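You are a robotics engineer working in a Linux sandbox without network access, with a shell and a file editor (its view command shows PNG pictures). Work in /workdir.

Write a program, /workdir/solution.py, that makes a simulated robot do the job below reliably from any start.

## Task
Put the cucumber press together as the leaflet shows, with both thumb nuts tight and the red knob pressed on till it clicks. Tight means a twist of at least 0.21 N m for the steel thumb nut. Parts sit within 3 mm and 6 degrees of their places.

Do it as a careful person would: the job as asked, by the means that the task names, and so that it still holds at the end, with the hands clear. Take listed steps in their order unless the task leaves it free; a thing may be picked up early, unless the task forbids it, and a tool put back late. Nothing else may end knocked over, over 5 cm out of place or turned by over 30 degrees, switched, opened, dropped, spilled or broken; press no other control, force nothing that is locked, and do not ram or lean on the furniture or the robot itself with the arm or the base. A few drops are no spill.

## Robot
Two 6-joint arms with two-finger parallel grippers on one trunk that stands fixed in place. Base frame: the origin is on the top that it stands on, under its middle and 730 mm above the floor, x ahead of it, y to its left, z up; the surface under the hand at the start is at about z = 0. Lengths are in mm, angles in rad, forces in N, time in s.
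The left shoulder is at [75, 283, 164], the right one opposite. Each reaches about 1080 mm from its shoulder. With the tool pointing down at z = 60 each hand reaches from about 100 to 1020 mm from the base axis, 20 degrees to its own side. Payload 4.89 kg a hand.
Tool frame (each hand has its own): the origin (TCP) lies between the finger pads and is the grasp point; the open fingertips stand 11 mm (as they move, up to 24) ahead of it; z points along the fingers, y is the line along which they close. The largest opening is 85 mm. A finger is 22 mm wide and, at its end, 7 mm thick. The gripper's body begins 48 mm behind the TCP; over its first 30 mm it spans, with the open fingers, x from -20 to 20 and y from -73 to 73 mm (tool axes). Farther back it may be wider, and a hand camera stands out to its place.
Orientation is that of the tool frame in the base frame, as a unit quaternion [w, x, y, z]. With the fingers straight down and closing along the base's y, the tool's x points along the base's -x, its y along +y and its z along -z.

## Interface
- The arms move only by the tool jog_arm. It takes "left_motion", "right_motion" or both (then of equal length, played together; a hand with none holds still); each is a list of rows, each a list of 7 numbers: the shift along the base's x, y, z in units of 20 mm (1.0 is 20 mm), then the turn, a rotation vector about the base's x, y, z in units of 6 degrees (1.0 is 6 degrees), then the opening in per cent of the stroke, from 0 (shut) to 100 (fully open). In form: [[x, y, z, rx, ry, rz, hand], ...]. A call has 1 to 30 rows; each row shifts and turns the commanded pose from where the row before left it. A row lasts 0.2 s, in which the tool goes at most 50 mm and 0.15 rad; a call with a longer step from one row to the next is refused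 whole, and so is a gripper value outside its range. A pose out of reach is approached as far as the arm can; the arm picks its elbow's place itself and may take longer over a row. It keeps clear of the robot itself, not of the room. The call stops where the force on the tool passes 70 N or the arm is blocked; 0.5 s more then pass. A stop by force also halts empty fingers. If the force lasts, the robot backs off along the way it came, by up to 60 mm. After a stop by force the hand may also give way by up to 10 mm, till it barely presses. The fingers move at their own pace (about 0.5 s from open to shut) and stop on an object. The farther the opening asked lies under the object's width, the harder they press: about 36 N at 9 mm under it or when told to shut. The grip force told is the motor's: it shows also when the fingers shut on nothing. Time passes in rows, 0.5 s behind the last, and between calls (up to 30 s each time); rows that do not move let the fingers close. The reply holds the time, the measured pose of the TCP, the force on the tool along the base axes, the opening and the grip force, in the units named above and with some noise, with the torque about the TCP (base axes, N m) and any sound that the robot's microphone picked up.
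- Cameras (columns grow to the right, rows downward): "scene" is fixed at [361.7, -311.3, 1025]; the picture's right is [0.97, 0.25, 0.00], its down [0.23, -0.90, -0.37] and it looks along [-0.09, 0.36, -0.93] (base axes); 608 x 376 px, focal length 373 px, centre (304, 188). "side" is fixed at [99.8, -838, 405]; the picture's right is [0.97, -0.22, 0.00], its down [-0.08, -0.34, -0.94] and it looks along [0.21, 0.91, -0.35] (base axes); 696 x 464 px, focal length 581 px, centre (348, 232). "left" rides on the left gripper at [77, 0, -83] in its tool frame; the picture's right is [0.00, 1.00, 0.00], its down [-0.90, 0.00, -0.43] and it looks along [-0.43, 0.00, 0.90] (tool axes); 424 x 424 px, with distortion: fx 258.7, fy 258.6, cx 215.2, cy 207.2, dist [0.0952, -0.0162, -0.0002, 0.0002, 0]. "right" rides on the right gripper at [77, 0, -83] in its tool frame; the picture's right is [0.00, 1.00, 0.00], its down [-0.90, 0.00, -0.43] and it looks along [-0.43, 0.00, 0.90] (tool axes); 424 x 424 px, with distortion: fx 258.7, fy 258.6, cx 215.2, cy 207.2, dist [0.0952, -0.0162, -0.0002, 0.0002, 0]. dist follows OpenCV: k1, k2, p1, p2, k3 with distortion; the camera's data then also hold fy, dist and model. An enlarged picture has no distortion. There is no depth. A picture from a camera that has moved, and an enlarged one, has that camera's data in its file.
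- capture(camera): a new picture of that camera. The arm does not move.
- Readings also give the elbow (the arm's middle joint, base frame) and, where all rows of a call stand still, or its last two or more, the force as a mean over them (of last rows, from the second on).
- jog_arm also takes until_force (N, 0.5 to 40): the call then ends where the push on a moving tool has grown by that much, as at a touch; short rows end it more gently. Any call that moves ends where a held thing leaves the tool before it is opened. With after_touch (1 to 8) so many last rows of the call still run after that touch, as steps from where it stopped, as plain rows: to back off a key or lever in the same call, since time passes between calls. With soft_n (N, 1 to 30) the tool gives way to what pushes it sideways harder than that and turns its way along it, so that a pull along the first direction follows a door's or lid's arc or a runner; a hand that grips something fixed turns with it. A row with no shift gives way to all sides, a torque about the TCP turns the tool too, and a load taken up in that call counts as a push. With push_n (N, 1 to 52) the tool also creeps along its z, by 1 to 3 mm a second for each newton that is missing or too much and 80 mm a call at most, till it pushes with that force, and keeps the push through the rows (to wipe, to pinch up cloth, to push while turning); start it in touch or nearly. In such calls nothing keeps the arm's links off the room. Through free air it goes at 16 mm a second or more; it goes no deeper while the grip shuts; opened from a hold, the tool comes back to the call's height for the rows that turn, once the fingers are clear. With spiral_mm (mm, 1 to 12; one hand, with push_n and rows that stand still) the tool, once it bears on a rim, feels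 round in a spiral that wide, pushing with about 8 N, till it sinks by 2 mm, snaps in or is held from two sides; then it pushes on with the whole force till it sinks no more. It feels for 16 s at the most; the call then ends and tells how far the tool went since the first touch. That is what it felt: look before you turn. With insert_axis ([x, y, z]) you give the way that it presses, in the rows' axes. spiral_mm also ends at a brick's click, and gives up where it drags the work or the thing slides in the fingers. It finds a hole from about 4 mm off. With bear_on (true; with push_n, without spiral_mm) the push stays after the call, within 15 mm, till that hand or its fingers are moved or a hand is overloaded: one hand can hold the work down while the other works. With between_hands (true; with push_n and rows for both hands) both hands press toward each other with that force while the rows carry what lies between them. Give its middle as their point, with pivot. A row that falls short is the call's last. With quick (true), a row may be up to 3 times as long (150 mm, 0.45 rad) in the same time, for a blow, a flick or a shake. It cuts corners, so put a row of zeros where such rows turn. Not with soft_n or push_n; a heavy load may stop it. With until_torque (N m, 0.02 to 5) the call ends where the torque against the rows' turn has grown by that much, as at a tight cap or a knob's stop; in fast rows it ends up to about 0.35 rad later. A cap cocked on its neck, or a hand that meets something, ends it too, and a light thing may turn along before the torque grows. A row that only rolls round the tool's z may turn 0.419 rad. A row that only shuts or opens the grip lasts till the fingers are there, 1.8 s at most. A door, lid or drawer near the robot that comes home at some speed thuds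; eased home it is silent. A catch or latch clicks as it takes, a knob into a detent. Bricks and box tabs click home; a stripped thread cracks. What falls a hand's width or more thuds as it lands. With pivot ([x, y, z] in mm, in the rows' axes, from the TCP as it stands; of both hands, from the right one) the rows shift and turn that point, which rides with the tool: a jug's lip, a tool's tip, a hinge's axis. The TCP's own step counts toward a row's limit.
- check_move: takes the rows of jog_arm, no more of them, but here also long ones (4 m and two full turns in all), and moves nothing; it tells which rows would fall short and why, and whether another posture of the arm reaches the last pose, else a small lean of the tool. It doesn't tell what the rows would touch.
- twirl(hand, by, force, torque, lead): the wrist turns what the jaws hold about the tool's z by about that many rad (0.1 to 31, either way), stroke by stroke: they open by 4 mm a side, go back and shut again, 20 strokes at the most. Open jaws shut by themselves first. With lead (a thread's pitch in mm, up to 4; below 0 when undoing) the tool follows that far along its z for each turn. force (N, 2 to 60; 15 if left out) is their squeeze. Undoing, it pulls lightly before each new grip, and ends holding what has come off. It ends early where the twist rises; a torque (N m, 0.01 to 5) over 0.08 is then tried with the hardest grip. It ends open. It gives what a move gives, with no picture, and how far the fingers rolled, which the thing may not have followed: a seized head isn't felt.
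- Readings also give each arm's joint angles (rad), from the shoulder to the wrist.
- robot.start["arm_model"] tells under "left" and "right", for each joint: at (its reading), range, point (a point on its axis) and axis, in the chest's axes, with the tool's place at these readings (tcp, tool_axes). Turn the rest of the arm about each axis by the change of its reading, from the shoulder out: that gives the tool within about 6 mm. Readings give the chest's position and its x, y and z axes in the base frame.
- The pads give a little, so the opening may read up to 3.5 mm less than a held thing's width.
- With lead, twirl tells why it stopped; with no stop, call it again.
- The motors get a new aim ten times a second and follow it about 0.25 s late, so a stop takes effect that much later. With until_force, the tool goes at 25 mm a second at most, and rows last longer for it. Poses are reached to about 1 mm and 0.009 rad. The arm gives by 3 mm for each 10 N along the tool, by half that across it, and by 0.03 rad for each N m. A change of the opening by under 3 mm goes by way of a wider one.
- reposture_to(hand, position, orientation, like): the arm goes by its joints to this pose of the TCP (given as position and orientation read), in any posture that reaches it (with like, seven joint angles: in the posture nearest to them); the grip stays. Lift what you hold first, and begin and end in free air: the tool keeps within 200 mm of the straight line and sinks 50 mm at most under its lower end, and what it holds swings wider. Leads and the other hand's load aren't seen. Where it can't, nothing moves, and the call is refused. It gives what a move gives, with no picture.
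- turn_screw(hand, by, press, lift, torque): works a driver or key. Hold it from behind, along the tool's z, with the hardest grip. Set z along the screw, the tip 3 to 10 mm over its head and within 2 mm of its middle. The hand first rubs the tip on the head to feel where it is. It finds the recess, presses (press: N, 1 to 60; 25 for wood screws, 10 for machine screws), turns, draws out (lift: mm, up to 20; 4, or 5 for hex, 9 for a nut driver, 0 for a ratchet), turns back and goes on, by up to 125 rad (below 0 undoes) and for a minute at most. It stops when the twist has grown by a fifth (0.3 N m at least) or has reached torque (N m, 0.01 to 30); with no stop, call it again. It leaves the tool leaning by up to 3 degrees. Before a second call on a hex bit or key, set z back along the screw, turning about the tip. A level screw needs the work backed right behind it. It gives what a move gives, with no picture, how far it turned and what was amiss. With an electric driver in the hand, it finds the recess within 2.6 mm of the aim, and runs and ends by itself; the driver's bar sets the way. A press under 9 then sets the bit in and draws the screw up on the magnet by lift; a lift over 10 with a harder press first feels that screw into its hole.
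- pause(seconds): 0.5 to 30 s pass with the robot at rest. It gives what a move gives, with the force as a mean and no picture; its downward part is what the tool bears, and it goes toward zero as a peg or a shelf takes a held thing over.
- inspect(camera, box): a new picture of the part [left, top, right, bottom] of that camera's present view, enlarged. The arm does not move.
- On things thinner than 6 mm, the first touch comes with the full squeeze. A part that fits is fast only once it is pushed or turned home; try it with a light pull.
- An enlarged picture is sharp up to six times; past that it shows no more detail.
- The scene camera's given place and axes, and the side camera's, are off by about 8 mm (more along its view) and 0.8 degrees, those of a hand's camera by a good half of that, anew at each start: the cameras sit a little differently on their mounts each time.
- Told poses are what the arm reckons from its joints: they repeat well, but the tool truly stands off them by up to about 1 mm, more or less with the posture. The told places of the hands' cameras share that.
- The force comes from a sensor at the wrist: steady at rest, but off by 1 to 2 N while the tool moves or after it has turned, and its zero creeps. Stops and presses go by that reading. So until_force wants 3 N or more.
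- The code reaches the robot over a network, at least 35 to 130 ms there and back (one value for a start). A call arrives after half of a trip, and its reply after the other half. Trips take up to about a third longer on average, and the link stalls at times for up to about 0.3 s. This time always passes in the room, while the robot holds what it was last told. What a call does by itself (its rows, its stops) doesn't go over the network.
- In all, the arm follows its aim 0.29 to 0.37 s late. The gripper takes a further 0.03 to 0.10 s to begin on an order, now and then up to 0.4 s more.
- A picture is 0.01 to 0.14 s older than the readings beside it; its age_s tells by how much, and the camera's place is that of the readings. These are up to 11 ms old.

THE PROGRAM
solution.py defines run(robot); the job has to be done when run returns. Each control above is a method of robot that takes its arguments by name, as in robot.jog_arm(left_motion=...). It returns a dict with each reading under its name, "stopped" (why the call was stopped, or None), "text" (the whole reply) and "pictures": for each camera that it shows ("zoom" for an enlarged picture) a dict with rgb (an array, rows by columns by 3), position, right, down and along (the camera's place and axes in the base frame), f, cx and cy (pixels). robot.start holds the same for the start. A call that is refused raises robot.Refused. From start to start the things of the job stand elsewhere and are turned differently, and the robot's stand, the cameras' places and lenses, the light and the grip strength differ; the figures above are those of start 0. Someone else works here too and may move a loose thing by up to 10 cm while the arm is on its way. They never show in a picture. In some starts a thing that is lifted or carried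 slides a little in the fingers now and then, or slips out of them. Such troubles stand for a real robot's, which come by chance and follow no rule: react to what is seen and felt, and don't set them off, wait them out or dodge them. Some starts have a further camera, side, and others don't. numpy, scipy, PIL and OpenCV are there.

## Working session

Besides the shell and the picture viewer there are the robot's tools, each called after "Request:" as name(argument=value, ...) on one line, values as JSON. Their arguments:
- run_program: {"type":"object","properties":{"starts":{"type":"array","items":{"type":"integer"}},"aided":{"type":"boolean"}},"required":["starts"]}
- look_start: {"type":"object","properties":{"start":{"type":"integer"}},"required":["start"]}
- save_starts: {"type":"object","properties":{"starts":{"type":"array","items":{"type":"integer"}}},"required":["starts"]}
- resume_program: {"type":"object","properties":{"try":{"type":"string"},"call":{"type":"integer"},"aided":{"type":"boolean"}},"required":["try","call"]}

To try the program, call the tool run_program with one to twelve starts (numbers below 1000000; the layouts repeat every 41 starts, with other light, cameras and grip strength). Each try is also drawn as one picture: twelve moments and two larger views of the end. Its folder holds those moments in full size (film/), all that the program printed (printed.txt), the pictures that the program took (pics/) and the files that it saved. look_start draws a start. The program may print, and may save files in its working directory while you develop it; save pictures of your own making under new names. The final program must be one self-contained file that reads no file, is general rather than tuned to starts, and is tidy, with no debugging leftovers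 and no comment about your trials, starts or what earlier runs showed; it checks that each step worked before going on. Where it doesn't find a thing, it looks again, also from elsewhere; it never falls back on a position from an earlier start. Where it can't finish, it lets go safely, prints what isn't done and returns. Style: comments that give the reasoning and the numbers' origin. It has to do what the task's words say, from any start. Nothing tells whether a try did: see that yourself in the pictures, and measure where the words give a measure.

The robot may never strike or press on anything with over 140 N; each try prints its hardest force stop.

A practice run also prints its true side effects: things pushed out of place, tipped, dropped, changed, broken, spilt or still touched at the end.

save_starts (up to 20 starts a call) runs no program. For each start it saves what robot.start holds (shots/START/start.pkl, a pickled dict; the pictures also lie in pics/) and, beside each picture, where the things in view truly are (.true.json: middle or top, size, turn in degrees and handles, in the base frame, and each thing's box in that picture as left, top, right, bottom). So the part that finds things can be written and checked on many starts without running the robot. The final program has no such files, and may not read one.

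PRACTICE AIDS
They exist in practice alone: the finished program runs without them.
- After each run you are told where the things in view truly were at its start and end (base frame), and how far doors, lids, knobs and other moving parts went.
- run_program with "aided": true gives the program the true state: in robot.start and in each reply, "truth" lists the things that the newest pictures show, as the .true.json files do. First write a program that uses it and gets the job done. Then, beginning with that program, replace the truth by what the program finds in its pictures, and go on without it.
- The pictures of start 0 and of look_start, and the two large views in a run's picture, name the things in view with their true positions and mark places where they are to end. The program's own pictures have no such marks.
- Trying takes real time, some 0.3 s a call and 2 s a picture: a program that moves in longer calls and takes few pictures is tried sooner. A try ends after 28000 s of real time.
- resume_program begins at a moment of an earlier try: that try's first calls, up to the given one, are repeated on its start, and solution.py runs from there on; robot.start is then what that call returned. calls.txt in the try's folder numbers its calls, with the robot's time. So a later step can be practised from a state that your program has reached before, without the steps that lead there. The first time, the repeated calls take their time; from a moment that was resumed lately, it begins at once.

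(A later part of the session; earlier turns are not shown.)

Request:
run_program(starts=[87,88,89,90,91,92,93,94,95,96,97,98], aided=true)

```text
start 87: the program ran to its end; ended at 1093 s after 800 calls; force stops 0; side effects: none; picture: runs/034_start87/film.png
truly, at the start (base frame, mm): press base middle [424.0, 12.0, 76.0], turned 87.0 degrees; juice cup middle [134.0, 70.0, 13.0], turned -132.0 degrees; press shelf middle [243.0, 266.0, 15.0], turned -15.0 degrees; strainer funnel middle [305.0, -41.0, 16.0], turned -104.0 degrees; press barrel middle [359.0, -189.0, 30.0], turned 105.0 degrees; press plunger middle [181.0, -207.0, 47.0], turned -88.0 degrees; press yoke middle [265.0, 346.0, 17.0], turned -15.0 degrees; steel thumb nut middle [250.0, -215.0, 8.0], turned -27.0 degrees; steel thumb nut middle [461.0, -266.0, 8.0], turned -57.0 degrees; palm knob middle [267.0, 58.0, 13.0], turned -170.0 degrees; cucumber press leaflet middle [598.0, 25.0, 133.0], turned -89.0 degrees; strainer rest middle [365.0, 170.0, 9.0], turned -90.0 degrees; bar rest middle [253.0, 302.0, 6.0], turned -15.0 degrees; cell cap middle [465.0, -465.0, 13.0], turned -90.0 degrees; cell cap middle [390.0, -465.0, 13.0], turned -90.0 degrees
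truly, at the end (base frame, mm): press base middle [424.0, 12.0, 76.0], turned 86.0 degrees; juice cup middle [424.0, 13.0, 25.0], turned -145.0 degrees; press shelf middle [423.0, 12.0, 55.0], turned -94.0 degrees; strainer funnel middle [423.0, 13.0, 58.0], turned -89.0 degrees; press barrel middle [423.0, 12.0, 98.0], turned 75.0 degrees; press plunger middle [424.0, 12.0, 121.0], turned -124.0 degrees; press yoke middle [424.0, 12.0, 134.0], turned 87.0 degrees; steel thumb nut middle [428.0, 72.0, 147.0], turned -120.0 degrees; steel thumb nut middle [420.0, -48.0, 147.0], turned -119.0 degrees; palm knob middle [424.0, 12.0, 171.0], turned 86.0 degrees; cucumber press leaflet middle [598.0, 25.0, 133.0], turned -89.0 degrees; strainer rest middle [365.0, 170.0, 9.0], turned -90.0 degrees; bar rest middle [253.0, 301.0, 6.0], turned -15.0 degrees
[162] Setback: the shelf slipped out of the hand.
[242] Setback: the strainer has to be stood up and gripped anew.
[322] Setback: the barrel has been moved.
[364] Setback: the barrel slipped out of the hand.
END

start 88: the program ran to its end; ended at 866 s after 606 calls; force stops 0; side effects: none; picture: runs/034_start88/film.png
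truly, at the start (base frame, mm): press base middle [240.0, -50.0, 76.0], turned -90.0 degrees; juice cup middle [61.0, -98.0, 13.0], turned 12.0 degrees; press shelf middle [168.0, 221.0, 15.0], turned -16.0 degrees; strainer funnel middle [372.0, 30.0, 16.0], turned -53.0 degrees; press barrel middle [448.0, -304.0, 30.0], turned -164.0 degrees; press plunger middle [190.0, -457.0, 47.0], turned -79.0 degrees; press yoke middle [191.0, 300.0, 17.0], turned -16.0 degrees; steel thumb nut middle [300.0, -183.0, 8.0], turned -39.0 degrees; steel thumb nut middle [387.0, -135.0, 8.0], turned -129.0 degrees; palm knob middle [403.0, -58.0, 13.0], turned -148.0 degrees; cucumber press leaflet middle [564.0, 25.0, 133.0], turned -88.0 degrees; second left window handle middle [729.0, -414.0, 647.0], turned to 0.0 degrees (shut 0.0, open 90.0); cell cap middle [415.0, -515.0, 13.0], turned -90.0 degrees; strainer rest middle [315.0, 120.0, 9.0], turned -90.0 degrees; cell cap middle [340.0, -515.0, 13.0], turned -90.0 degrees
truly, at the end (base frame, mm): press base middle [239.0, -51.0, 76.0], turned -91.0 degrees; juice cup middle [238.0, -51.0, 25.0], turned -90.0 degrees; press shelf middle [239.0, -50.0, 55.0], turned 89.0 degrees; strainer funnel middle [239.0, -50.0, 58.0], turned -80.0 degrees; press barrel middle [239.0, -50.0, 98.0], turned -161.0 degrees; press plunger middle [240.0, -50.0, 121.0], turned 80.0 degrees; press yoke middle [239.0, -51.0, 134.0], turned -92.0 degrees; steel thumb nut middle [238.0, -111.0, 147.0], turned -128.0 degrees; steel thumb nut middle [240.0, 9.0, 147.0], turned 140.0 degrees; palm knob middle [240.0, -50.0, 171.0], turned -130.0 degrees; strainer rest middle [315.0, 120.0, 9.0], turned -90.0 degrees; cucumber press leaflet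 middle [564.0, 25.0, 133.0], turned -88.0 degrees; bar rest middle [179.0, 257.0, 6.0], turned -16.0 degrees
truly, parts that move: second left window handle turns from 0 (shut) to 90 (open) degrees: 0 at the start, 0 to 0 on the way, 0 at the end
END

start 89: the program ran to its end; ended at 920 s after 686 calls; force stops 0; side effects: none; picture: runs/034_start89/film.png
truly, at the start (base frame, mm): press base middle [173.0, -95.0, 76.0], turned 77.0 degrees; juice cup middle [233.0, 109.0, 13.0], turned 125.0 degrees; press shelf middle [227.0, 248.0, 15.0], turned 23.0 degrees; strainer funnel middle [440.0, -19.0, 16.0], turned -154.0 degrees; press barrel middle [332.0, -88.0, 30.0], turned 142.0 degrees; press plunger middle [421.0, -148.0, 47.0], turned 74.0 degrees; press yoke middle [195.0, 325.0, 17.0], turned 23.0 degrees; steel thumb nut middle [353.0, -229.0, 8.0], turned 52.0 degrees; steel thumb nut middle [392.0, -320.0, 8.0], turned 66.0 degrees; palm knob middle [442.0, -244.0, 13.0], turned -51.0 degrees; cucumber press leaflet middle [607.0, -63.0, 133.0], turned -88.0 degrees; cell cap middle [465.0, -515.0, 13.0], turned -90.0 degrees; strainer rest middle [365.0, 120.0, 9.0], turned -90.0 degrees; cell cap middle [390.0, -515.0, 13.0], turned -90.0 degrees
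truly, at the end (base frame, mm): press base middle [173.0, -95.0, 76.0], turned 76.0 degrees; juice cup middle [173.0, -95.0, 25.0], turned 103.0 degrees; press shelf middle [173.0, -95.0, 55.0], turned 75.0 degrees; strainer funnel middle [173.0, -95.0, 58.0], turned -150.0 degrees; press barrel middle [174.0, -95.0, 98.0], turned 150.0 degrees; press plunger middle [174.0, -95.0, 121.0], turned 30.0 degrees; press yoke middle [173.0, -95.0, 134.0], turned 75.0 degrees; steel thumb nut middle [158.0, -153.0, 147.0], turned -47.0 degrees; steel thumb nut middle [188.0, -37.0, 147.0], turned 1.0 degrees; palm knob middle [175.0, -95.0, 171.0], turned -165.0 degrees; strainer rest middle [365.0, 120.0, 9.0], turned -90.0 degrees
[328] Setback: the thumb nut slipped out of the hand.
[488] Setback: the thumb nut slipped out of the hand.
END

start 90: the program ran to its end; ended at 980 s after 674 calls; force stops 0; side effects: none; picture: runs/034_start90/film.png
truly, at the start (base frame, mm): press base middle [386.0, -13.0, 76.0], turned -162.0 degrees; juice cup middle [152.0, -6.0, 13.0], turned 46.0 degrees; press shelf middle [341.0, 259.0, 15.0], turned -1.0 degrees; strainer funnel middle [388.0, 462.0, 16.0], turned -120.0 degrees; press barrel middle [106.0, -98.0, 30.0], turned 7.0 degrees; press plunger middle [385.0, -217.0, 47.0], turned 35.0 degrees; press yoke middle [344.0, 342.0, 17.0], turned -1.0 degrees; steel thumb nut middle [480.0, -408.0, 8.0], turned 158.0 degrees; steel thumb nut middle [246.0, -108.0, 8.0], turned -15.0 degrees; palm knob middle [200.0, -193.0, 13.0], turned 49.0 degrees; cucumber press leaflet middle [598.0, -16.0, 133.0], turned -91.0 degrees; bar rest middle [342.0, 297.0, 6.0], turned -1.0 degrees; strainer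 rest middle [365.0, 170.0, 9.0], turned -90.0 degrees
truly, at the end (base frame, mm): press base middle [385.0, -13.0, 76.0], turned -162.0 degrees; juice cup middle [386.0, -13.0, 25.0], turned 58.0 degrees; press shelf middle [386.0, -13.0, 55.0], turned 18.0 degrees; strainer funnel middle [386.0, -13.0, 58.0], turned -6.0 degrees; press barrel middle [386.0, -13.0, 98.0], turned 34.0 degrees; press plunger middle [386.0, -14.0, 121.0], turned 110.0 degrees; press yoke middle [386.0, -14.0, 134.0], turned 18.0 degrees; steel thumb nut middle [443.0, 5.0, 147.0], turned -91.0 degrees; steel thumb nut middle [328.0, -32.0, 147.0], turned 8.0 degrees; palm knob middle [386.0, -14.0, 170.0], turned 102.0 degrees; cucumber press leaflet middle [598.0, -16.0, 133.0], turned -91.0 degrees; strainer rest middle [365.0, 170.0, 9.0], turned -90.0 degrees; bar rest middle [343.0, 295.0, 6.0], turned -2.0 degrees
[179] Setback: the strainer has to be stood up and gripped anew.
END

start 91: the program ran to its end; ended at 1211 s after 871 calls; force stops 0; side effects: none; picture: runs/034_start91/film.png
truly, at the start (base frame, mm): press base middle [212.0, 31.0, 76.0], turned -178.0 degrees; juice cup middle [377.0, -55.0, 13.0], turned 1.0 degrees; press shelf middle [191.0, 245.0, 15.0], turned -29.0 degrees; strainer funnel middle [450.0, 39.0, 16.0], turned -97.0 degrees; press barrel middle [461.0, -245.0, 30.0], turned -148.0 degrees; press plunger middle [243.0, -117.0, 47.0], turned 64.0 degrees; press yoke middle [230.0, 318.0, 17.0], turned -29.0 degrees; steel thumb nut middle [267.0, -271.0, 8.0], turned -132.0 degrees; steel thumb nut middle [125.0, -299.0, 8.0], turned 147.0 degrees; palm knob middle [432.0, -150.0, 13.0], turned 54.0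 degrees; cucumber press leaflet middle [616.0, 25.0, 133.0], turned -91.0 degrees; strainer rest middle [365.0, 170.0, 9.0], turned -90.0 degrees
truly, at the end (base frame, mm): press base middle [211.0, 31.0, 76.0], turned -179.0 degrees; juice cup middle [211.0, 32.0, 25.0], turned 80.0 degrees; press shelf middle [211.0, 31.0, 55.0], turned 1.0 degrees; strainer funnel middle [211.0, 31.0, 58.0], turned -56.0 degrees; press barrel middle [212.0, 31.0, 98.0], turned -167.0 degrees; press plunger middle [212.0, 32.0, 121.0], turned -15.0 degrees; press yoke middle [211.0, 32.0, 134.0], turned -179.0 degrees; steel thumb nut middle [151.0, 30.0, 147.0], turned -130.0 degrees; steel thumb nut middle [67.0, -341.0, 8.0], turned 99.0 degrees; palm knob middle [432.0, -150.0, 13.0], turned 54.0 degrees; gear cover middle [380.0, -555.0, 17.0], turned -180.0 degrees; cover rest middle [380.0, -555.0, 6.0], turned 0.0 degrees; cell cap middle [390.0, -465.0, 13.0], turned -90.0 degrees; round cell middle [320.0, -465.0, 25.0], turned -90.0 degrees; round cell middle [255.0, -465.0, 25.0], turned -90.0 degrees; cell cap middle [465.0, -465.0, 13.0], turned -90.0 degrees
[86] Setback: the juice cup has been moved.
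[527] Setback: the thumb nut has to be stood up and gripped anew.
[530] Setback: the thumb nut slipped out of the hand.
[571] Setback: the thumb nut has been moved.
[608] Setback: the thumb nut has been moved.
[644] Setback: the thumb nut has been moved.
[683] Setback: the thumb nut has been moved.
[720] Setback: the thumb nut has been moved.
[758] Setback: the thumb nut has been moved.
[796] Setback: the thumb nut has been moved.
[834] Setback: the thumb nut has been moved.
[871] Setback: the thumb nut has been moved.
abort

start 92: the program ran to its end; ended at 954 s after 662 calls; force stops 0; side effects: none; picture: runs/034_start92/film.png
truly, at the start (base frame, mm): press base middle [210.0, 45.0, 76.0], turned 167.0 degrees; juice cup middle [373.0, 108.0, 13.0], turned 115.0 degrees; press shelf middle [257.0, 327.0, 15.0], turned -22.0 degrees; strainer funnel middle [272.0, -122.0, 16.0], turned -157.0 degrees; press barrel middle [73.0, -159.0, 30.0], turned -162.0 degrees; press plunger middle [443.0, -308.0, 47.0], turned -151.0 degrees; press yoke middle [288.0, 404.0, 17.0], turned -22.0 degrees; steel thumb nut middle [380.0, -89.0, 8.0], turned -91.0 degrees; steel thumb nut middle [276.0, -211.0, 8.0], turned 96.0 degrees; palm knob middle [157.0, -238.0, 13.0], turned -144.0 degrees; cucumber press leaflet middle [544.0, -19.0, 133.0], turned -90.0 degrees; bar rest middle [271.0, 362.0, 6.0], turned -22.0 degrees; strainer rest middle [315.0, 220.0, 9.0], turned -90.0 degrees
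truly, at the end (base frame, mm): press base middle [209.0, 43.0, 76.0], turned 167.0 degrees; juice cup middle [209.0, 43.0, 25.0], turned 111.0 degrees; press shelf middle [208.0, 44.0, 55.0], turned -13.0 degrees; strainer funnel middle [209.0, 43.0, 58.0], turned -128.0 degrees; press barrel middle [209.0, 43.0, 98.0], turned -95.0 degrees; press plunger middle [209.0, 43.0, 121.0], turned -99.0 degrees; press yoke middle [209.0, 43.0, 134.0], turned 167.0 degrees; steel thumb nut middle [150.0, 57.0, 147.0], turned -130.0 degrees; steel thumb nut middle [267.0, 29.0, 147.0], turned 146.0 degrees; palm knob middle [209.0, 43.0, 170.0], turned -137.0 degrees; strainer rest middle [315.0, 220.0, 9.0], turned -90.0 degrees; cucumber press leaflet middle [544.0, -19.0, 133.0], turned -90.0 degrees; bar rest middle [271.0, 362.0, 6.0], turned -22.0 degrees
[450] Setback: the thumb nut has to be set down for the other hand.
END

start 93: the program ran to its end; ended at 906 s after 689 calls; force stops 0; side effects: none; picture: runs/034_start93/film.png
truly, at the start (base frame, mm): press base middle [190.0, -58.0, 76.0], turned -136.0 degrees; juice cup middle [443.0, -20.0, 13.0], turned 161.0 degrees; press shelf middle [229.0, 185.0, 15.0], turned 22.0 degrees; strainer funnel middle [402.0, -135.0, 16.0], turned -162.0 degrees; press barrel middle [457.0, -432.0, 30.0], turned -66.0 degrees; press plunger middle [353.0, -37.0, 47.0], turned 129.0 degrees; press yoke middle [198.0, 262.0, 17.0], turned 22.0 degrees; steel thumb nut middle [387.0, -368.0, 8.0], turned -88.0 degrees; steel thumb nut middle [265.0, -415.0, 8.0], turned -162.0 degrees; palm knob middle [267.0, -265.0, 13.0], turned 113.0 degrees; cucumber press leaflet middle [614.0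, -100.0, 133.0], turned -90.0 degrees; cell cap middle [465.0, -565.0, 13.0], turned -90.0 degrees; cell cap middle [390.0, -565.0, 13.0], turned -90.0 degrees; strainer rest middle [365.0, 70.0, 9.0], turned -90.0 degrees; gear cover middle [380.0, -655.0, 17.0], turned -180.0 degrees; cover rest middle [380.0, -655.0, 6.0], turned 0.0 degrees
truly, at the end (base frame, mm): press base middle [190.0, -58.0, 76.0], turned -137.0 degrees; juice cup middle [190.0, -58.0, 25.0], turned -168.0 degrees; press shelf middle [190.0, -58.0, 55.0], turned 43.0 degrees; strainer funnel middle [190.0, -58.0, 58.0], turned -115.0 degrees; press barrel middle [190.0, -59.0, 98.0], turned -28.0 degrees; press plunger middle [190.0, -58.0, 121.0], turned 122.0 degrees; press yoke middle [190.0, -58.0, 134.0], turned 43.0 degrees; steel thumb nut middle [146.0, -99.0, 147.0], turned -24.0 degrees; steel thumb nut middle [234.0, -17.0, 147.0], turned 8.0 degrees; palm knob middle [190.0, -58.0, 170.0], turned 75.0 degrees; strainer rest middle [365.0, 70.0, 9.0], turned -90.0 degrees; bar rest middle [215.0, 220.0, 6.0], turned 22.0 degrees
END

start 94: the program ran to its end; ended at 1451 s after 825 calls; force stops 0; side effects: none; picture: runs/034_start94/film.png
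truly, at the start (base frame, mm): press base middle [347.0, 3.0, 76.0], turned 8.0 degrees; juice cup middle [210.0, 299.0, 13.0], turned 37.0 degrees; press shelf middle [318.0, 437.0, 15.0], turned -4.0 degrees; strainer funnel middle [394.0, 211.0, 16.0], turned 3.0 degrees; press barrel middle [89.0, -167.0, 30.0], turned 117.0 degrees; press plunger middle [-2.0, 135.0, 47.0], turned 13.0 degrees; press yoke middle [324.0, 520.0, 17.0], turned -4.0 degrees; steel thumb nut middle [140.0, -56.0, 8.0], turned -178.0 degrees; steel thumb nut middle [304.0, -105.0, 8.0], turned -74.0 degrees; palm knob middle [314.0, 247.0, 13.0], turned -135.0 degrees; cucumber press leaflet middle [572.0, 143.0, 133.0], turned -91.0 degrees; bar rest middle [321.0, 475.0, 6.0], turned -4.0 degrees; cell cap middle [415.0, -315.0, 13.0], turned -90.0 degrees; cell cap middle [340.0, -315.0, 13.0], turned -90.0 degrees
truly, at the end (base frame, mm): press base middle [347.0, 3.0, 76.0], turned 8.0 degrees; juice cup middle [347.0, 3.0, 25.0], turned 25.0 degrees; press shelf middle [344.0, 7.0, 139.0], turned 11.0 degrees; strainer funnel middle [394.0, 211.0, 16.0], turned 3.0 degrees; press barrel middle [89.0, -167.0, 30.0], turned 117.0 degrees; press plunger middle [-2.0, 135.0, 47.0], turned 13.0 degrees; press yoke middle [324.0, 519.0, 17.0], turned -4.0 degrees; steel thumb nut middle [140.0, -56.0, 8.0], turned -178.0 degrees; steel thumb nut middle [304.0, -105.0, 8.0], turned -74.0 degrees; palm knob middle [314.0, 247.0, 13.0], turned -135.0 degrees; cucumber press leaflet middle [572.0, 143.0, 133.0], turned -91.0 degrees; strainer rest middle [315.0, 320.0, 9.0], turned -90.0 degrees; cell cap middle [340.0, -315.0, 13.0], turned -90.0 degrees; cell cap middle [415.0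, -315.0, 13.0], turned -90.0 degrees; round cell middle [270.0, -315.0, 25.0], turned -90.0 degrees
truly, parts that move: second left window sash turns from 0 (shut) to 80 (open) degrees: 0 at the start, 0 to 0 on the way, 0 at the end
[139] Setback: the shelf slipped out of the hand.
[177] Setback: the base is not to be seen.
[244] Setback: the shelf was not found within reach.
[308] Setback: the shelf was not found within reach.
[365] Setback: the shelf was not found within reach.
[427] Setback: the shelf was not found within reach.
[479] Setback: the shelf was not found within reach.
[534] Setback: the shelf was not found within reach.
[596] Setback: the shelf was not found within reach.
[670] Setback: the shelf was not found within reach.
[752] Setback: the shelf was not found within reach.
[825] Setback: the shelf was not found within reach.
abort

start 95: the program ran to its end; ended at 929 s after 669 calls; force stops 0; side effects: none; picture: runs/034_start95/film.png
truly, at the start (base frame, mm): press base middle [160.0, -58.0, 76.0], turned -140.0 degrees; juice cup middle [340.0, -37.0, 13.0], turned -26.0 degrees; press shelf middle [338.0, 181.0, 15.0], turned 13.0 degrees; strainer funnel middle [403.0, 64.0, 16.0], turned 99.0 degrees; press barrel middle [400.0, -329.0, 30.0], turned -59.0 degrees; press plunger middle [297.0, -202.0, 47.0], turned -2.0 degrees; press yoke middle [320.0, 263.0, 17.0], turned 13.0 degrees; steel thumb nut middle [241.0, -261.0, 8.0], turned -169.0 degrees; steel thumb nut middle [166.0, -197.0, 8.0], turned 171.0 degrees; palm knob middle [238.0, -391.0, 13.0], turned 161.0 degrees; cucumber press leaflet middle [566.0, -52.0, 133.0], turned -89.0 degrees; cell cap middle [415.0, -565.0, 13.0], turned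 -90.0 degrees; strainer rest middle [315.0, 70.0, 9.0], turned -90.0 degrees; bar rest middle [330.0, 219.0, 6.0], turned 13.0 degrees
truly, at the end (base frame, mm): press base middle [159.0, -58.0, 76.0], turned -141.0 degrees; juice cup middle [159.0, -58.0, 25.0], turned -7.0 degrees; press shelf middle [159.0, -58.0, 55.0], turned 39.0 degrees; strainer funnel middle [159.0, -58.0, 58.0], turned 143.0 degrees; press barrel middle [159.0, -58.0, 98.0], turned -69.0 degrees; press plunger middle [159.0, -58.0, 121.0], turned -68.0 degrees; press yoke middle [159.0, -58.0, 134.0], turned -141.0 degrees; steel thumb nut middle [206.0, -20.0, 147.0], turned 126.0 degrees; steel thumb nut middle [113.0, -97.0, 147.0], turned 82.0 degrees; palm knob middle [159.0, -57.0, 171.0], turned 10.0 degrees; strainer rest middle [315.0, 70.0, 9.0], turned -90.0 degrees; bar rest middle [330.0, 219.0, 6.0], turned 13.0 degrees
truly, parts that move: second left window sash turns from 0 (shut) to 80 (open) degrees: 0 at the start, 0 to 0 on the way, 0 at the end
[469] Setback: the thumb nut slipped out of the hand.
END

start 96: the program ran to its end; ended at 884 s after 637 calls; force stops 0; side effects: none; picture: runs/034_start96/film.png
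truly, at the start (base frame, mm): press base middle [158.0, -34.0, 76.0], turned 18.0 degrees; juice cup middle [171.0, 101.0, 13.0], turned 88.0 degrees; press shelf middle [365.0, 237.0, 15.0], turned 12.0 degrees; strainer funnel middle [351.0, 3.0, 16.0], turned -6.0 degrees; press barrel middle [276.0, -341.0, 30.0], turned -85.0 degrees; press plunger middle [432.0, -359.0, 47.0], turned -112.0 degrees; press yoke middle [348.0, 318.0, 17.0], turned 12.0 degrees; steel thumb nut middle [383.0, -120.0, 8.0], turned -30.0 degrees; steel thumb nut middle [311.0, -230.0, 8.0], turned -171.0 degrees; palm knob middle [243.0, -177.0, 13.0], turned 38.0 degrees; bar rest middle [358.0, 274.0, 6.0], turned 12.0 degrees; cucumber press leaflet middle [557.0, -75.0, 133.0], turned -91.0 degrees; strainer rest middle [315.0, 120.0, 9.0], turned -90.0 degrees; cell cap middle [415.0, -515.0, 13.0], turned -90.0 degrees; cell cap middle [340.0, -515.0, 13.0], turned -90.0 degrees
truly, at the end (base frame, mm): press base middle [158.0, -35.0, 76.0], turned 18.0 degrees; juice cup middle [157.0, -34.0, 25.0], turned 133.0 degrees; press shelf middle [158.0, -34.0, 55.0], turned 17.0 degrees; strainer funnel middle [158.0, -34.0, 58.0], turned 36.0 degrees; press barrel middle [158.0, -33.0, 98.0], turned -138.0 degrees; press plunger middle [158.0, -33.0, 121.0], turned -24.0 degrees; press yoke middle [158.0, -34.0, 134.0], turned 18.0 degrees; steel thumb nut middle [215.0, -16.0, 147.0], turned -124.0 degrees; steel thumb nut middle [100.0, -53.0, 147.0], turned -150.0 degrees; palm knob middle [158.0, -33.0, 170.0], turned -54.0 degrees; strainer rest middle [315.0, 120.0, 9.0], turned -90.0 degrees; cucumber press leaflet middle [557.0, -75.0, 133.0], turned -91.0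 degrees
END

start 97: the program ran to its end; ended at 895 s after 648 calls; force stops 0; side effects: none; picture: runs/034_start97/film.png
truly, at the start (base frame, mm): press base middle [184.0, -184.0, 76.0], turned -173.0 degrees; juice cup middle [239.0, 124.0, 13.0], turned -104.0 degrees; press shelf middle [384.0, 292.0, 15.0], turned 10.0 degrees; strainer funnel middle [153.0, -5.0, 16.0], turned 16.0 degrees; press barrel middle [440.0, -172.0, 30.0], turned -120.0 degrees; press plunger middle [297.0, 24.0, 47.0], turned 97.0 degrees; press yoke middle [370.0, 374.0, 17.0], turned 10.0 degrees; steel thumb nut middle [199.0, -361.0, 8.0], turned -56.0 degrees; steel thumb nut middle [333.0, -255.0, 8.0], turned 168.0 degrees; palm knob middle [329.0, -176.0, 13.0], turned -174.0 degrees; cucumber press leaflet middle [614.0, 0.0, 133.0], turned -90.0 degrees; strainer rest middle [365.0, 170.0, 9.0], turned -90.0 degrees; cell cap middle [465.0, -465.0, 13.0], turned -90.0 degrees; cell cap middle [390.0, -465.0, 13.0], turned -90.0 degrees; bar rest middle [378.0, 330.0, 6.0], turned 10.0 degrees; round cell middle [320.0, -465.0, 25.0], turned -90.0 degrees
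truly, at the end (base frame, mm): press base middle [183.0, -185.0, 76.0], turned -175.0 degrees; juice cup middle [184.0, -185.0, 25.0], turned -119.0 degrees; press shelf middle [183.0, -184.0, 55.0], turned -175.0 degrees; strainer funnel middle [184.0, -184.0, 58.0], turned 47.0 degrees; press barrel middle [183.0, -183.0, 98.0], turned -104.0 degrees; press plunger middle [183.0, -184.0, 121.0], turned 67.0 degrees; press yoke middle [183.0, -184.0, 134.0], turned 5.0 degrees; steel thumb nut middle [123.0, -190.0, 147.0], turned -172.0 degrees; steel thumb nut middle [243.0, -179.0, 147.0], turned 57.0 degrees; palm knob middle [183.0, -184.0, 170.0], turned -174.0 degrees; round cell middle [255.0, -465.0, 25.0], turned -90.0 degrees; round cell middle [320.0, -465.0, 25.0], turned -90.0 degrees; cell cap middle [390.0, -465.0, 13.0], turned -90.0 degrees
[238] Setback: the plunger has been moved.
END

start 98: the program ran to its end; ended at 912 s after 616 calls; force stops 0; side effects: none; picture: runs/034_start98/film.png
truly, at the start (base frame, mm): press base middle [253.0, 30.0, 76.0], turned -154.0 degrees; juice cup middle [281.0, 168.0, 13.0], turned -70.0 degrees; press shelf middle [358.0, 288.0, 15.0], turned -32.0 degrees; strainer funnel middle [413.0, 51.0, 18.0], turned -57.0 degrees; press barrel middle [253.0, -114.0, 30.0], turned -156.0 degrees; press plunger middle [344.0, -187.0, 47.0], turned 154.0 degrees; press yoke middle [402.0, 358.0, 17.0], turned -32.0 degrees; steel thumb nut middle [197.0, -276.0, 8.0], turned 20.0 degrees; steel thumb nut middle [188.0, -330.0, 8.0], turned -62.0 degrees; palm knob middle [290.0, -309.0, 13.0], turned 30.0 degrees; cucumber press leaflet middle [592.0, 43.0, 133.0], turned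 -91.0 degrees; strainer rest middle [413.0, 51.0, 9.0], turned -57.0 degrees; bar rest middle [378.0, 320.0, 6.0], turned -32.0 degrees; cell cap middle [465.0, -465.0, 13.0], turned -90.0 degrees
truly, at the end (base frame, mm): press base middle [254.0, 29.0, 76.0], turned -155.0 degrees; juice cup middle [253.0, 29.0, 25.0], turned -141.0 degrees; press shelf middle [253.0, 30.0, 55.0], turned -155.0 degrees; strainer funnel middle [253.0, 30.0, 58.0], turned -43.0 degrees; press barrel middle [253.0, 30.0, 98.0], turned -149.0 degrees; press plunger middle [253.0, 30.0, 121.0], turned 179.0 degrees; press yoke middle [253.0, 30.0, 134.0], turned 25.0 degrees; steel thumb nut middle [199.0, 4.0, 147.0], turned 46.0 degrees; steel thumb nut middle [308.0, 55.0, 147.0], turned -80.0 degrees; palm knob middle [253.0, 30.0, 170.0], turned 75.0 degrees; strainer rest middle [413.0, 51.0, 9.0], turned -57.0 degrees; cucumber press leaflet middle [592.0, 43.0, 133.0], turned -91.0 degrees; bar rest middle [378.0, 320.0, 6.0], turned -32.0 degrees
END
```

```bash
cd /workdir; dev/L 034_start91 495 610 190 | grep -v "travel<survey\|withdraw"
```

```text
495 check l can_follow<examine<pick left hand would fall short: row 6,7,8,9 (row 6: the arm would meet the other arm; short by 17.0 mm and 0.0 rad; no clear posture reaches the last pose fro
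496 check l can_follow<examine<pick left hand would fall short: row 8,9 (row 8: the arm would meet the other arm; short by 6.0 mm and 0.0 rad; another posture of the arm reaches the last pos
497 check l can_follow<examine<pick left hand would fall short: row 9,10,11 (row 9: the arm would meet the other arm; short by 5.0 mm and 0.0 rad; no clear posture reaches the last pose from
498 check l can_follow<examine<pick left hand would fall short: row 12,13 (row 12: the arm would meet the other arm; short by 40.0 mm and 0.0 rad; no clear posture reaches the last pose from
499 check l can_follow<examine<pick left hand would fall short: row 15,16 (row 15: the arm would meet the other arm; short by 40.0 mm and 0.0 rad; no clear posture reaches the last pose from
500 check l can_follow<examine<pick left hand would fall short: row 16,17,18 (row 16: the arm would meet the other arm; short by 7.0 mm and 0.0 rad; no clear posture reaches the last pose fr
501 check l can_follow<examine<pick left hand would fall short: row 5,6,7,8,9 (row 5: the arm would meet the other arm; short by 6.0 mm and 0.0 rad; no clear posture reaches the last pose fr
502 check l can_follow<examine<pick left hand would fall short: row 18,19,20 (row 18: the arm would meet the other arm; short by 25.0 mm and 0.0 rad; no clear posture reaches the last pose f
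503 check l can_follow<examine<pick left hand would fall short: row 19,20 (row 19: the arm would meet the robot's body; short by 22.0 mm and 0.0 rad; no clear posture reaches the last pose f
504 check l can_follow<examine<pick left hand would fall short: row 15,16,17,18 (row 15: the arm would meet the other arm; short by 26.0 mm and 0.0 rad; no clear posture reaches the last pos
505 check l can_follow<examine<pick left hand would fall short: row 19,20,21,22 (row 19: the arm would meet the other arm; short by 26.0 mm and 0.0 rad; no clear posture reaches the last pos
506 check l can_follow<examine<pick left hand would fall short: row 7,8,9,10,11 (row 7: the arm would meet the other arm; short by 16.0 mm and 0.0 rad; no clear posture reaches the last pose
507 check l can_follow<examine<pick left hand would fall short: row 12,13,14,15,16 (row 12: the arm would meet the other arm; short by 9.0 mm and 0.0 rad; no clear posture reaches the last p
508 check l can_follow<examine<pick left hand would fall short: row 19,20,21,22 (row 19: the arm would meet the other arm; short by 11.0 mm and 0.0 rad; no clear posture reaches the last pos
509 check l can_follow<examine<pick left hand would fall short: row 21,22,23,24,25 (row 21: the arm would meet the other arm; short by 10.0 mm and 0.0 rad; no clear posture reaches the last 
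510 check l can_follow<examine<pick left hand would fall short: row 10,11,12,13,14 (row 10: the arm would meet the other arm; short by 16.0 mm and 0.0 rad; no clear posture reaches the last 
511 check l can_follow<examine<pick left hand would fall short: row 22,23,24,25 (row 22: the arm would meet the other arm; short by 20.0 mm and 0.0 rad; no clear posture reaches the last pos
512 check l can_follow<examine<pick left hand would fall short: row 25,26,27,28,29 (row 25: the arm would meet the other arm; short by 17.0 mm and 0.0 rad; no clear posture reaches the last 
513 check l can_follow<examine<pick left hand would fall short: row 23,24,25,26,27 (row 23: the arm would meet the other arm; short by 15.0 mm and 0.0 rad; no clear posture reaches the last 
514 check l can_follow<examine<pick left hand would fall short: row 27,28,29,30 (row 27: the arm would meet the other arm; short by 7.0 mm and 0.0 rad; no clear posture reaches the last pose
515 check l can_follow<examine<pick left hand would fall short: row 24,25,26,27 (row 24: the arm would meet the other arm; short by 17.0 mm and 0.0 rad; no clear posture reaches the last pos
516 check l can_follow<examine<pick left hand would fall short: row 26,27,28,29 (row 26: the arm would meet the other arm; short by 15.0 mm and 0.0 rad; no clear posture reaches the last pos
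517 check l can_follow<examine<pick left hand would fall short: row 29,30 (row 29: the arm would meet the other arm; short by 32.0 mm and 0.0 rad; no clear posture reaches the last pose from
520 706s l travel<pick<persist n11 [124.4,-296.0,53.0] F [-1.1,0.4,0.0] M [-0.09,-0.19,-0.04] w 46.0 0.1 
 FIT pick NUT [521] q0.89 [ 124.2 -298.5 0.4] d [-0.6 0.7 0. ] [0. 0. 0.] ERR [-0.8 0.5 0.4] tilt 0/0.0
 GRASP thumb nut left lean -0.15 roll -0.02
522 708s l move<grab<grab<pick n6 [124.1,-295.9,31.6] F [-0.1,-0.3,0.4] M [0.04,-0.02,0.03] w 46.0 0.1 
523 709s l move<grab<grab<pick n3 [124.1,-295.9,26.6] F [-0.1,0.0,-0.3] M [-0.04,-0.02,0.0] w 46.0 0.0 
524 710s l open_to<grab<grab<pick n1 [124.1,-295.9,26.6] F [0.0,-0.1,-0.2] M [-0.01,0.0,0.0] w 34.0 0.0 
525 711s l open_to<grab<grab<pick n1 [124.2,-295.9,26.6] F [0.4,0.3,0.1] M [-0.04,0.03,-0.01] w 29.2 28.0 
 FIT grab NUT [526] q0.98 [ 124.9 -299.2 -0. ] d [-0. -0.1 -0.4] [ 0. 0. -0.] ERR [-0.1 -0.2 -0. ] tilt 0/0.1
527 713s l move<pick<persist n3 [124.1,-295.6,53.2] F [0.4,0.0,-1.2] M [-0.02,0.06,-0.07] w 29.2 27.0 
PRINT Setback: the thumb nut has to be stood up and gripped anew.
PRINT Setback: the thumb nut slipped out of the hand.
534 check l can_follow<way<travel<park<use left hand would fall short: row 5,6,7,8,9,10,11,12,13,14,15,16,17 (row 5: the arm would meet the other arm; short by 21.0 mm and 0.0 rad; another p
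536 727s l travel<park<use<survey n27 [119.3,129.5,692.4] F [1.0,-0.3,-0.6] M [0.08,0.15,-0.02] w 10.0 0.0 
550 747s r travel<look_over<find_base n11 [211.0,68.6,294.3] F [1.2,-0.4,0.7] M [0.04,0.24,0.05] w 85.2 0.0 
 FIT find_base BASE [551] q0.86 [211. 31.3 0. ] d [-0.6 -0.8 0. ] [ 0. 0. -0.8] ERR [0. 0.3 0.5] tilt 0/0.0
 FIT find_base BASE [551] q0.84 [210.9 31.3 0. ] d [-0.7 -0.8 0. ] [ 0. 0. -0.8] ERR [-0.1 0.3 0.5] tilt 0/0.0
553 750s r travel<look_over<seated n7 [270.3,-1.3,224.3] F [0.6,-0.6,1.2] M [0.06,0.14,0.04] w 85.2 0.1 
556 752s r travel<look_over<seated n7 [270.6,109.5,225.0] F [1.1,-1.1,0.9] M [0.15,0.19,0.02] w 85.2 0.1 
 FIT seated NUT [554,557] q0.50 [270.4 32.7 136.1] d [ -0.5 0.2 -10.9] [-0.3 0.1 0. ] ERR [119.4 2.8 -2.9] tilt 0/0.3
 NEW [array([ 67.,-337.]),array([93.,58.]),array([168., 90.]),array([165.,272.]),array([267.,312.]),array([202.,339.]),array([ 9.,409.]),array([117.,457.])]
 SEARCH thumb nut [539,540,543,544,547,548] [array([ 322.,-459., 0.]),array([ 69.,-341., 0.]),array([526.,169., 0.]),array([ 318.,-480., 0.])] 0.8s
559 763s r travel<look_over<locate n30 [341.7,-367.1,294.7] F [-3.2,1.7,-3.7] M [-0.26,-0.57,-0.14] w 85.2 0.0 
560 764s r travel<look_over<locate n3 [343.2,-379.1,294.7] F [-2.9,1.9,-3.9] M [-0.26,-0.52,-0.14] w 85.2 0.0 
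563 767s r travel<look_over<locate n8 [301.9,-534.1,295.2] F [-3.2,2.0,-4.3] M [-0.27,-0.55,-0.15] w 85.2 0.1 
 RECOG thumb nut [564,561] [ 322. -459.] tilt 79 q0.48 [ 324. -463.3 21.5] TRUE round cell [320.0,-465.0,25.0] tilt 0
566 check r can_follow<examine<pick right hand would fall short: row 28 (row 28: the arm would meet the robot's body; short by 6.0 mm and 0.0 rad; no clear posture reaches the last pose from
567 check r can_follow<examine<pick right hand would fall short: row 28 (row 28: the arm would meet the robot's body; short by 26.0 mm and 0.0 rad; no clear posture reaches the last pose fro
570 780s r travel<pick<persist n29 [321.8,-464.2,72.4] F [0.1,-0.5,-0.2] M [0.07,-0.01,-0.02] w 46.0 0.0 
 FIT pick NUT [571] q0.32 [ 323.7 -465.3 6.5] d [-0.3 -0.4 0. ] [-0. -0. 2.7] ERR [ 257.4 -122.6 6.3] tilt 180/13.5
PRINT Setback: the thumb nut has been moved.
589 803s r travel<look_over<find_base n11 [211.2,68.0,295.2] F [1.4,-0.2,0.7] M [0.0,0.25,0.05] w 85.2 0.0 
 FIT find_base BASE [590] q0.81 [210.5 31.6 0. ] d [-0.4 0.3 0. ] [0. 0. 0.1] ERR [-0.5 0.6 0.5] tilt 0/0.0
 FIT find_base BASE [590] q0.81 [210.3 31.6 0. ] d [-0.6 0.3 0. ] [0. 0. 0.1] ERR [-0.7 0.6 0.5] tilt 0/0.0
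592 806s r travel<look_over<seated n7 [270.2,-0.2,225.5] F [0.6,-0.7,0.6] M [0.08,0.15,0.01] w 85.2 0.0 
595 808s r travel<look_over<seated n7 [270.6,109.8,224.8] F [1.3,-1.1,0.1] M [0.11,0.2,0.05] w 85.2 0.0 
 FIT seated NUT [593,596] q0.36 [270.4 32.8 146.2] d [ 0.1 -0.1 -0.8] [ 0. -0. 0.] ERR [119.4 2.8 7.2] tilt 0/0.0
 NEW [array([ 65.,-338.]),array([131., 74.]),array([272., 93.]),array([202.,339.])]
 SEARCH thumb nut [578,579,582,583,586,587] [array([ 321.,-459., 0.]),array([526.,169., 0.]),array([ 69.,-340., 0.]),array([ 252.,-479., -0.])] 0.8s
598 819s r travel<look_over<locate n30 [321.7,-375.4,294.6] F [-3.1,1.6,-4.4] M [-0.24,-0.55,-0.13] w 85.2 0.1 
599 820s r travel<look_over<locate n1 [321.7,-375.4,294.6] F [-3.2,1.7,-4.1] M [-0.26,-0.57,-0.13] w 85.2 0.1 
602 822s r travel<look_over<locate n8 [320.7,-535.7,294.8] F [-3.1,2.1,-3.9] M [-0.3,-0.54,-0.14] w 85.2 0.1 
 RECOG thumb nut [603,600] [ 321. -459.] tilt 64 q0.51 [ 323.3 -466.3 20.5] TRUE round cell [320.0,-465.0,25.0] tilt 0
607 832s r travel<pick<persist n18 [321.6,-465.1,73.5] F [-1.3,0.2,-1.6] M [-0.05,-0.25,-0.06] w 46.0 0.1 
 FIT pick NUT [608] q0.31 [ 324.1 -456.6 8.7] d [-1.7 0.5 0. ] [-0. -0. 1.6] ERR [ 257.9 -121.4 6.2] tilt 180/47.0
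PRINT Setback: the thumb nut has been moved.
```

```bash
cd /workdir; dev/L 034_start94 118 245 190 | grep -v "travel<survey"
```

```text
118 190s r travel<look_over<locate n14 [337.5,350.2,294.9] F [-1.2,2.6,1.0] M [-0.34,-0.29,-0.16] w 85.2 0.1 
 RECOG shelf [119,116] [319. 437.] tilt 0 q0.89 [318.3 437.4 12.8] TRUE press shelf [318.0,437.0,15.0] tilt 0
123 200s r travel<pick<persist n18 [319.1,437.7,47.8] F [-0.6,1.5,0.3] M [-0.21,-0.16,-0.08] w 72.0 0.1 
 FIT pick SHELF [124] q0.78 [319.3 436.9 9.8] d [-1.1 0.4 0. ] [0. 0. 0.1] ERR [ 1.3 -0.1 -2.2] tilt 0/0.0
 GRASP shelf right lean 0.00 roll -1.20
125 202s r move<grab<grab<pick n6 [318.2,437.8,28.5] F [0.2,0.2,0.4] M [-0.04,0.04,0.01] w 72.0 0.1 
126 204s r move<grab<grab<pick n3 [318.4,437.8,23.0] F [0.1,-0.1,-0.2] M [-0.01,-0.01,0.0] w 72.0 0.1 
127 205s r open_to<grab<grab<pick n1 [318.2,438.1,23.6] F [-0.2,0.1,1.5] M [0.03,-0.01,0.02] w 60.4 0.8 
128 206s r open_to<grab<grab<pick n1 [318.1,437.8,24.9] F [-0.6,-1.2,2.2] M [0.09,-0.01,0.0] w 56.0 21.2 
 FIT grab SHELF [129] q0.99 [317.8 437.7 11.7] d [-0.4 -0.2 0.6] [-0. -0. -0.] ERR [-0.2 -0.3 -0.3] tilt 0/0.3
130 208s r move<pick<persist n3 [318.1,437.5,47.6] F [-0.2,-0.1,-1.9] M [0.02,-0.03,-0.01] w 56.0 20.4 
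133 215s r travel<look_over<find_base n27 [332.8,95.2,295.8] F [0.7,-1.7,-2.8] M [0.22,0.18,0.1] w 56.0 21.1 
 FIT find_base BASE [134] q0.96 [347.3 2.7 0. ] d [ 0.8 -0.1 0. ] [ 0. 0. -0.] ERR [ 0.3 -0.3 0.5] tilt 0/0.0
 FIT find_base BASE [134] q1.00 [347.4 2.7 0. ] d [ 0.9 -0.1 0. ] [ 0. 0. -0.1] ERR [ 0.4 -0.3 0.5] tilt 0/0.0
 FIT sight STUDS [135,136] q0.91 [347.3 2.7 -0.1] d [-0.1 0. -0.1] [0. 0. 0.4] ERR [ 0.3 -0.3 0.4] tilt 0/0.0
 FIT gauge SHELF [137] q1.00 [333.1 94.7 276.9] d [-0.2 -0. -5.7] [-0.1 0.1 -0.1] ERR [ 0.1 -0.3 -0.1] tilt 0/0.4
139 222s r travel<place<persist n18 [347.0,2.0,214.7] F [0.0,-0.3,-0.9] M [0.04,0.01,0.01] w 0.0 15.8 18 the held thing left the tool; the commanded pose is now the measured one
PRINT Setback: the shelf slipped out of the hand.
140 223s r open_to<withdraw<persist n1 [346.9,2.0,214.4] F [0.0,-0.4,-0.8] M [0.05,0.01,0.01] w 10.0 0.1 
142 224s r withdraw<persist n1 [346.9,2.1,224.4] F [0.3,-0.1,-1.0] M [0.02,0.06,-0.02] w 10.0 0.0 
144 225s r withdraw<persist n3 [347.1,2.3,294.9] F [-0.3,-0.3,-1.1] M [0.03,-0.04,-0.02] w 10.0 0.1 
 SEARCH plunger [147,148,151,152,155,156] [array([ -1.,135., 0.]),array([395.,224., 0.]),array([ 420.,-314., 0.]),array([ 0.,-256., 0.])] 0.7s
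158 246s r travel<look_over<find_base n11 [346.6,39.6,294.5] F [0.5,-1.6,-1.4] M [0.22,0.14,0.08] w 85.2 0.0 
 FIT find_base BASE [159] q0.54 [347.4 2.8 0. ] d [ 0.1 -0. 0. ] [ 0. 0. -0.3] ERR [ 0.4 -0.2 0.5] tilt 0/0.0
 FIT find_base BASE [159] q0.52 [347.5 2.8 0. ] d [0.2 0. 0. ] [ 0. 0. -0.3] ERR [ 0.5 -0.2 0.5] tilt 0/0.0
161 250s r travel<look_over<places n11 [166.8,-20.1,399.6] F [0.7,-1.7,-1.6] M [0.23,0.17,0.09] w 85.2 0.0 
 SEARCH base [162] [array([347., 9., 0.]),array([315., 29., 0.]),array([392., 20., 0.])] 1.5s
164 255s r travel<look_over<find_base n10 [347.6,45.8,294.8] F [0.7,-1.6,-1.2] M [0.21,0.16,0.1] w 85.2 0.0 
 FIT find_base BASE [165] q0.50 [341.7 9.4 0. ] d [-5.7 1.3 0. ] [0. 0. 0.7] ERR [-5.3 6.4 0.5] tilt 0/0.0
 FIT find_base BASE [165] q0.50 [341.6 9.4 0. ] d [-5.8 1.3 0. ] [0. 0. 0.7] ERR [-5.4 6.4 0.5] tilt 0/0.0
167 257s r travel<look_over<find_base n5 [315.2,66.4,294.8] F [0.7,-1.9,-1.4] M [0.24,0.17,0.08] w 85.2 0.1 
 FIT find_base BASE [168] q0.19 [313.2 28.1 0. ] d [-1. 2. 0.] [ 0. 0. -0.] ERR [-33.8 25.1 0.5] tilt 0/0.0
 FIT find_base BASE [168] q0.19 [313.2 28.1 0. ] d [-1. 2. 0.] [ 0. 0. -0.] ERR [-33.8 25.1 0.5] tilt 0/0.0
170 260s r travel<look_over<places n11 [494.7,-26.4,399.8] F [0.4,-1.7,-1.5] M [0.22,0.15,0.11] w 85.2 0.0 
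 SEARCH base [171] [array([346., 4., 0.]),array([322., 1., 0.])] 1.0s
173 264s r travel<look_over<find_base n9 [346.0,40.6,295.5] F [1.1,-1.9,-1.3] M [0.25,0.22,0.09] w 85.2 0.1 
 FIT find_base BASE [174] q0.57 [347.3 2.5 0. ] d [ 0.6 -1.5 0. ] [ 0. 0. -0.1] ERR [ 0.3 -0.5 0.5] tilt 0/0.0
 FIT find_base BASE [174] q0.52 [347. 2.6 0. ] d [ 0.4 -1.5 0. ] [ 0. 0. -0.1] ERR [ 0. -0.4 0.5] tilt 0/0.0
176 266s r travel<look_over<find_base n4 [322.1,37.2,295.3] F [1.0,-1.8,-1.4] M [0.25,0.22,0.09] w 85.2 0.0 
 FIT find_base BASE [177] q0.40 [322. -0.9 0. ] d [-0. -1.6 0. ] [ 0. 0. -0.1] ERR [-25. -3.9 0.5] tilt 0/0.0
 FIT find_base BASE [177] q0.40 [322. -0.9 0. ] d [-0. -1.6 0. ] [ 0. 0. -0.1] ERR [-25. -3.9 0.5] tilt 0/0.0
PRINT Setback: the base is not to be seen.
 SEARCH plunger [180,181,184,185,188,189] [array([ -2.,135., 0.]),array([ 335.,-317., 0.]),array([ 411.,-318., 0.]),array([391.,220., 0.])] 0.4s
191 288s r travel<look_over<find_base n11 [346.7,40.4,294.7] F [0.6,-1.3,-1.6] M [0.17,0.14,0.08] w 85.2 0.0 
 FIT find_base BASE [192] q0.54 [347. 2.5 0. ] d [-0.3 -0.2 0. ] [ 0. 0. -0.3] ERR [ 0. -0.5 0.5] tilt 0/0.0
 FIT find_base BASE [192] q0.52 [347.3 2.6 0. ] d [-0. -0.2 0. ] [ 0. 0. -0.3] ERR [ 0.3 -0.4 0.5] tilt 0/0.0
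194 292s r travel<look_over<places n11 [167.2,-20.4,400.2] F [0.8,-1.4,-1.5] M [0.17,0.18,0.09] w 85.2 0.0 
 SEARCH base [195] [array([348., 9., 0.]),array([315., 29., 0.]),array([392., 20., 0.])] 1.8s
197 297s r travel<look_over<find_base n10 [348.1,46.4,295.1] F [0.3,-2.3,-1.3] M [0.32,0.1,0.09] w 85.2 0.0 
 FIT find_base BASE [198] q0.48 [341.5 8.9 0. ] d [-6.4 1.3 0. ] [0. 0. 0.8] ERR [-5.5 5.9 0.5] tilt 0/0.0
 FIT find_base BASE [198] q0.42 [347.8 10.5 0. ] d [-0. 1.4 0. ] [0. 0. 0.7] ERR [0.8 7.5 0.5] tilt 0/0.0
200 299s r travel<look_over<find_base n5 [314.5,65.9,295.1] F [0.8,-1.9,-1.5] M [0.24,0.2,0.11] w 85.2 0.0 
 FIT find_base BASE [201] q0.19 [313.4 28.5 0. ] d [-0.3 1.6 0. ] [ 0. 0. -0.3] ERR [-33.6 25.5 0.5] tilt 0/0.0
 FIT find_base BASE [201] q0.19 [313.3 28.5 0. ] d [-0.3 1.7 0. ] [ 0. 0. -0.3] ERR [-33.7 25.5 0.5] tilt 0/0.0
203 303s r travel<look_over<places n11 [495.0,-26.0,399.5] F [0.8,-2.2,-1.6] M [0.28,0.19,0.11] w 85.2 0.2 
 SEARCH base [204] [array([347., 4., 0.])] 1.5s
206 307s r travel<look_over<find_base n9 [346.6,41.4,295.2] F [0.8,-1.7,-1.4] M [0.21,0.18,0.1] w 85.2 0.1 
 FIT find_base BASE [207] q0.57 [346.8 2.5 0. ] d [ 0. -1.6 0. ] [ 0. 0. -0.2] ERR [-0.2 -0.5 0.5] tilt 0/0.0
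 FIT find_base BASE [207] q0.57 [346.7 2.5 0. ] d [-0.1 -1.5 0. ] [ 0. 0. -0.2] ERR [-0.3 -0.5 0.5] tilt 0/0.0
209 310s r travel<look_over<seated n6 [346.8,-30.8,225.1] F [0.4,-1.6,-1.5] M [0.19,0.12,0.08] w 85.2 0.0 
212 313s r travel<look_over<seated n7 [346.6,79.7,224.9] F [0.5,-1.6,-1.3] M [0.2,0.14,0.09] w 85.2 0.1 
 FIT seated SHELF [210,213] q0.29 [344.7 2. 52.1] d [-2.1 -0.3 0.1] [0.1 0.5 1.2] ERR [ 0.7 -5.1 -83.9] tilt 30/0.5
 NEW [array([ 27.,-160.]),array([253., 6.]),array([446., 27.]),array([413., 70.]),array([287.,436.]),array([287.,470.])]
 SEARCH shelf [180,181,184,185,188,189] [] 8.5s
215 328s r travel<look_over<locate n18 [279.7,-123.0,295.0] F [0.2,0.0,-0.5] M [-0.02,0.04,-0.01] w 85.2 0.1 
218 331s r travel<look_over<locate n7 [329.8,6.4,294.7] F [-0.2,-0.4,-0.6] M [0.04,-0.04,0.02] w 85.2 0.1 
 RECOG shelf [219,216] [253. 6.] NONE TRUE press shelf [344.0,7.0,139.0] tilt 30
221 335s r travel<look_over<locate n5 [330.0,70.3,295.3] F [-0.3,-0.1,-0.6] M [-0.02,-0.06,0.0] w 85.2 0.1 
224 338s r travel<look_over<locate n8 [490.4,70.5,294.9] F [-0.1,0.1,-0.4] M [-0.02,-0.02,0.0] w 85.2 0.0 
 RECOG shelf [225,222] [413. 70.] NONE TRUE press shelf [344.0,7.0,139.0] tilt 30
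227 346s r travel<look_over<locate n30 [418.4,-102.7,295.0] F [0.6,-2.4,-1.6] M [0.29,0.21,0.15] w 85.2 0.0 
228 347s r travel<look_over<locate n1 [418.5,-102.7,295.0] F [0.7,-2.5,-1.7] M [0.3,0.22,0.15] w 85.2 0.0 
231 350s r travel<look_over<locate n7 [368.7,26.8,295.3] F [1.1,-2.5,-2.0] M [0.33,0.25,0.12] w 85.2 0.0 
 RECOG shelf [232,229] [446. 27.] NONE TRUE press shelf [344.0,7.0,139.0] tilt 30
234 356s r travel<look_over<locate n13 [110.4,-160.8,295.1] F [0.9,-2.4,-1.8] M [0.3,0.23,0.13] w 85.2 0.0 
237 358s r travel<look_over<locate n8 [-49.6,-160.5,295.1] F [1.2,-2.2,-1.7] M [0.3,0.29,0.14] w 85.2 0.1 
 RECOG shelf [238,235] [ 27. -160.] NONE TRUE press barrel [89.0,-167.0,30.0] tilt 0
240 364s r travel<look_over<locate n19 [259.6,306.0,295.1] F [0.7,-2.7,-1.7] M [0.33,0.2,0.11] w 85.2 0.1 
243 367s r travel<look_over<locate n7 [211.6,384.2,295.2] F [0.8,-2.6,-1.9] M [0.32,0.22,0.12] w 85.2 0.0 
 RECOG shelf [244,241] [287. 436.] NONE TRUE bar rest [321.0,474.0,6.0] tilt 0
PRINT Setback: the shelf was not found within reach.
```

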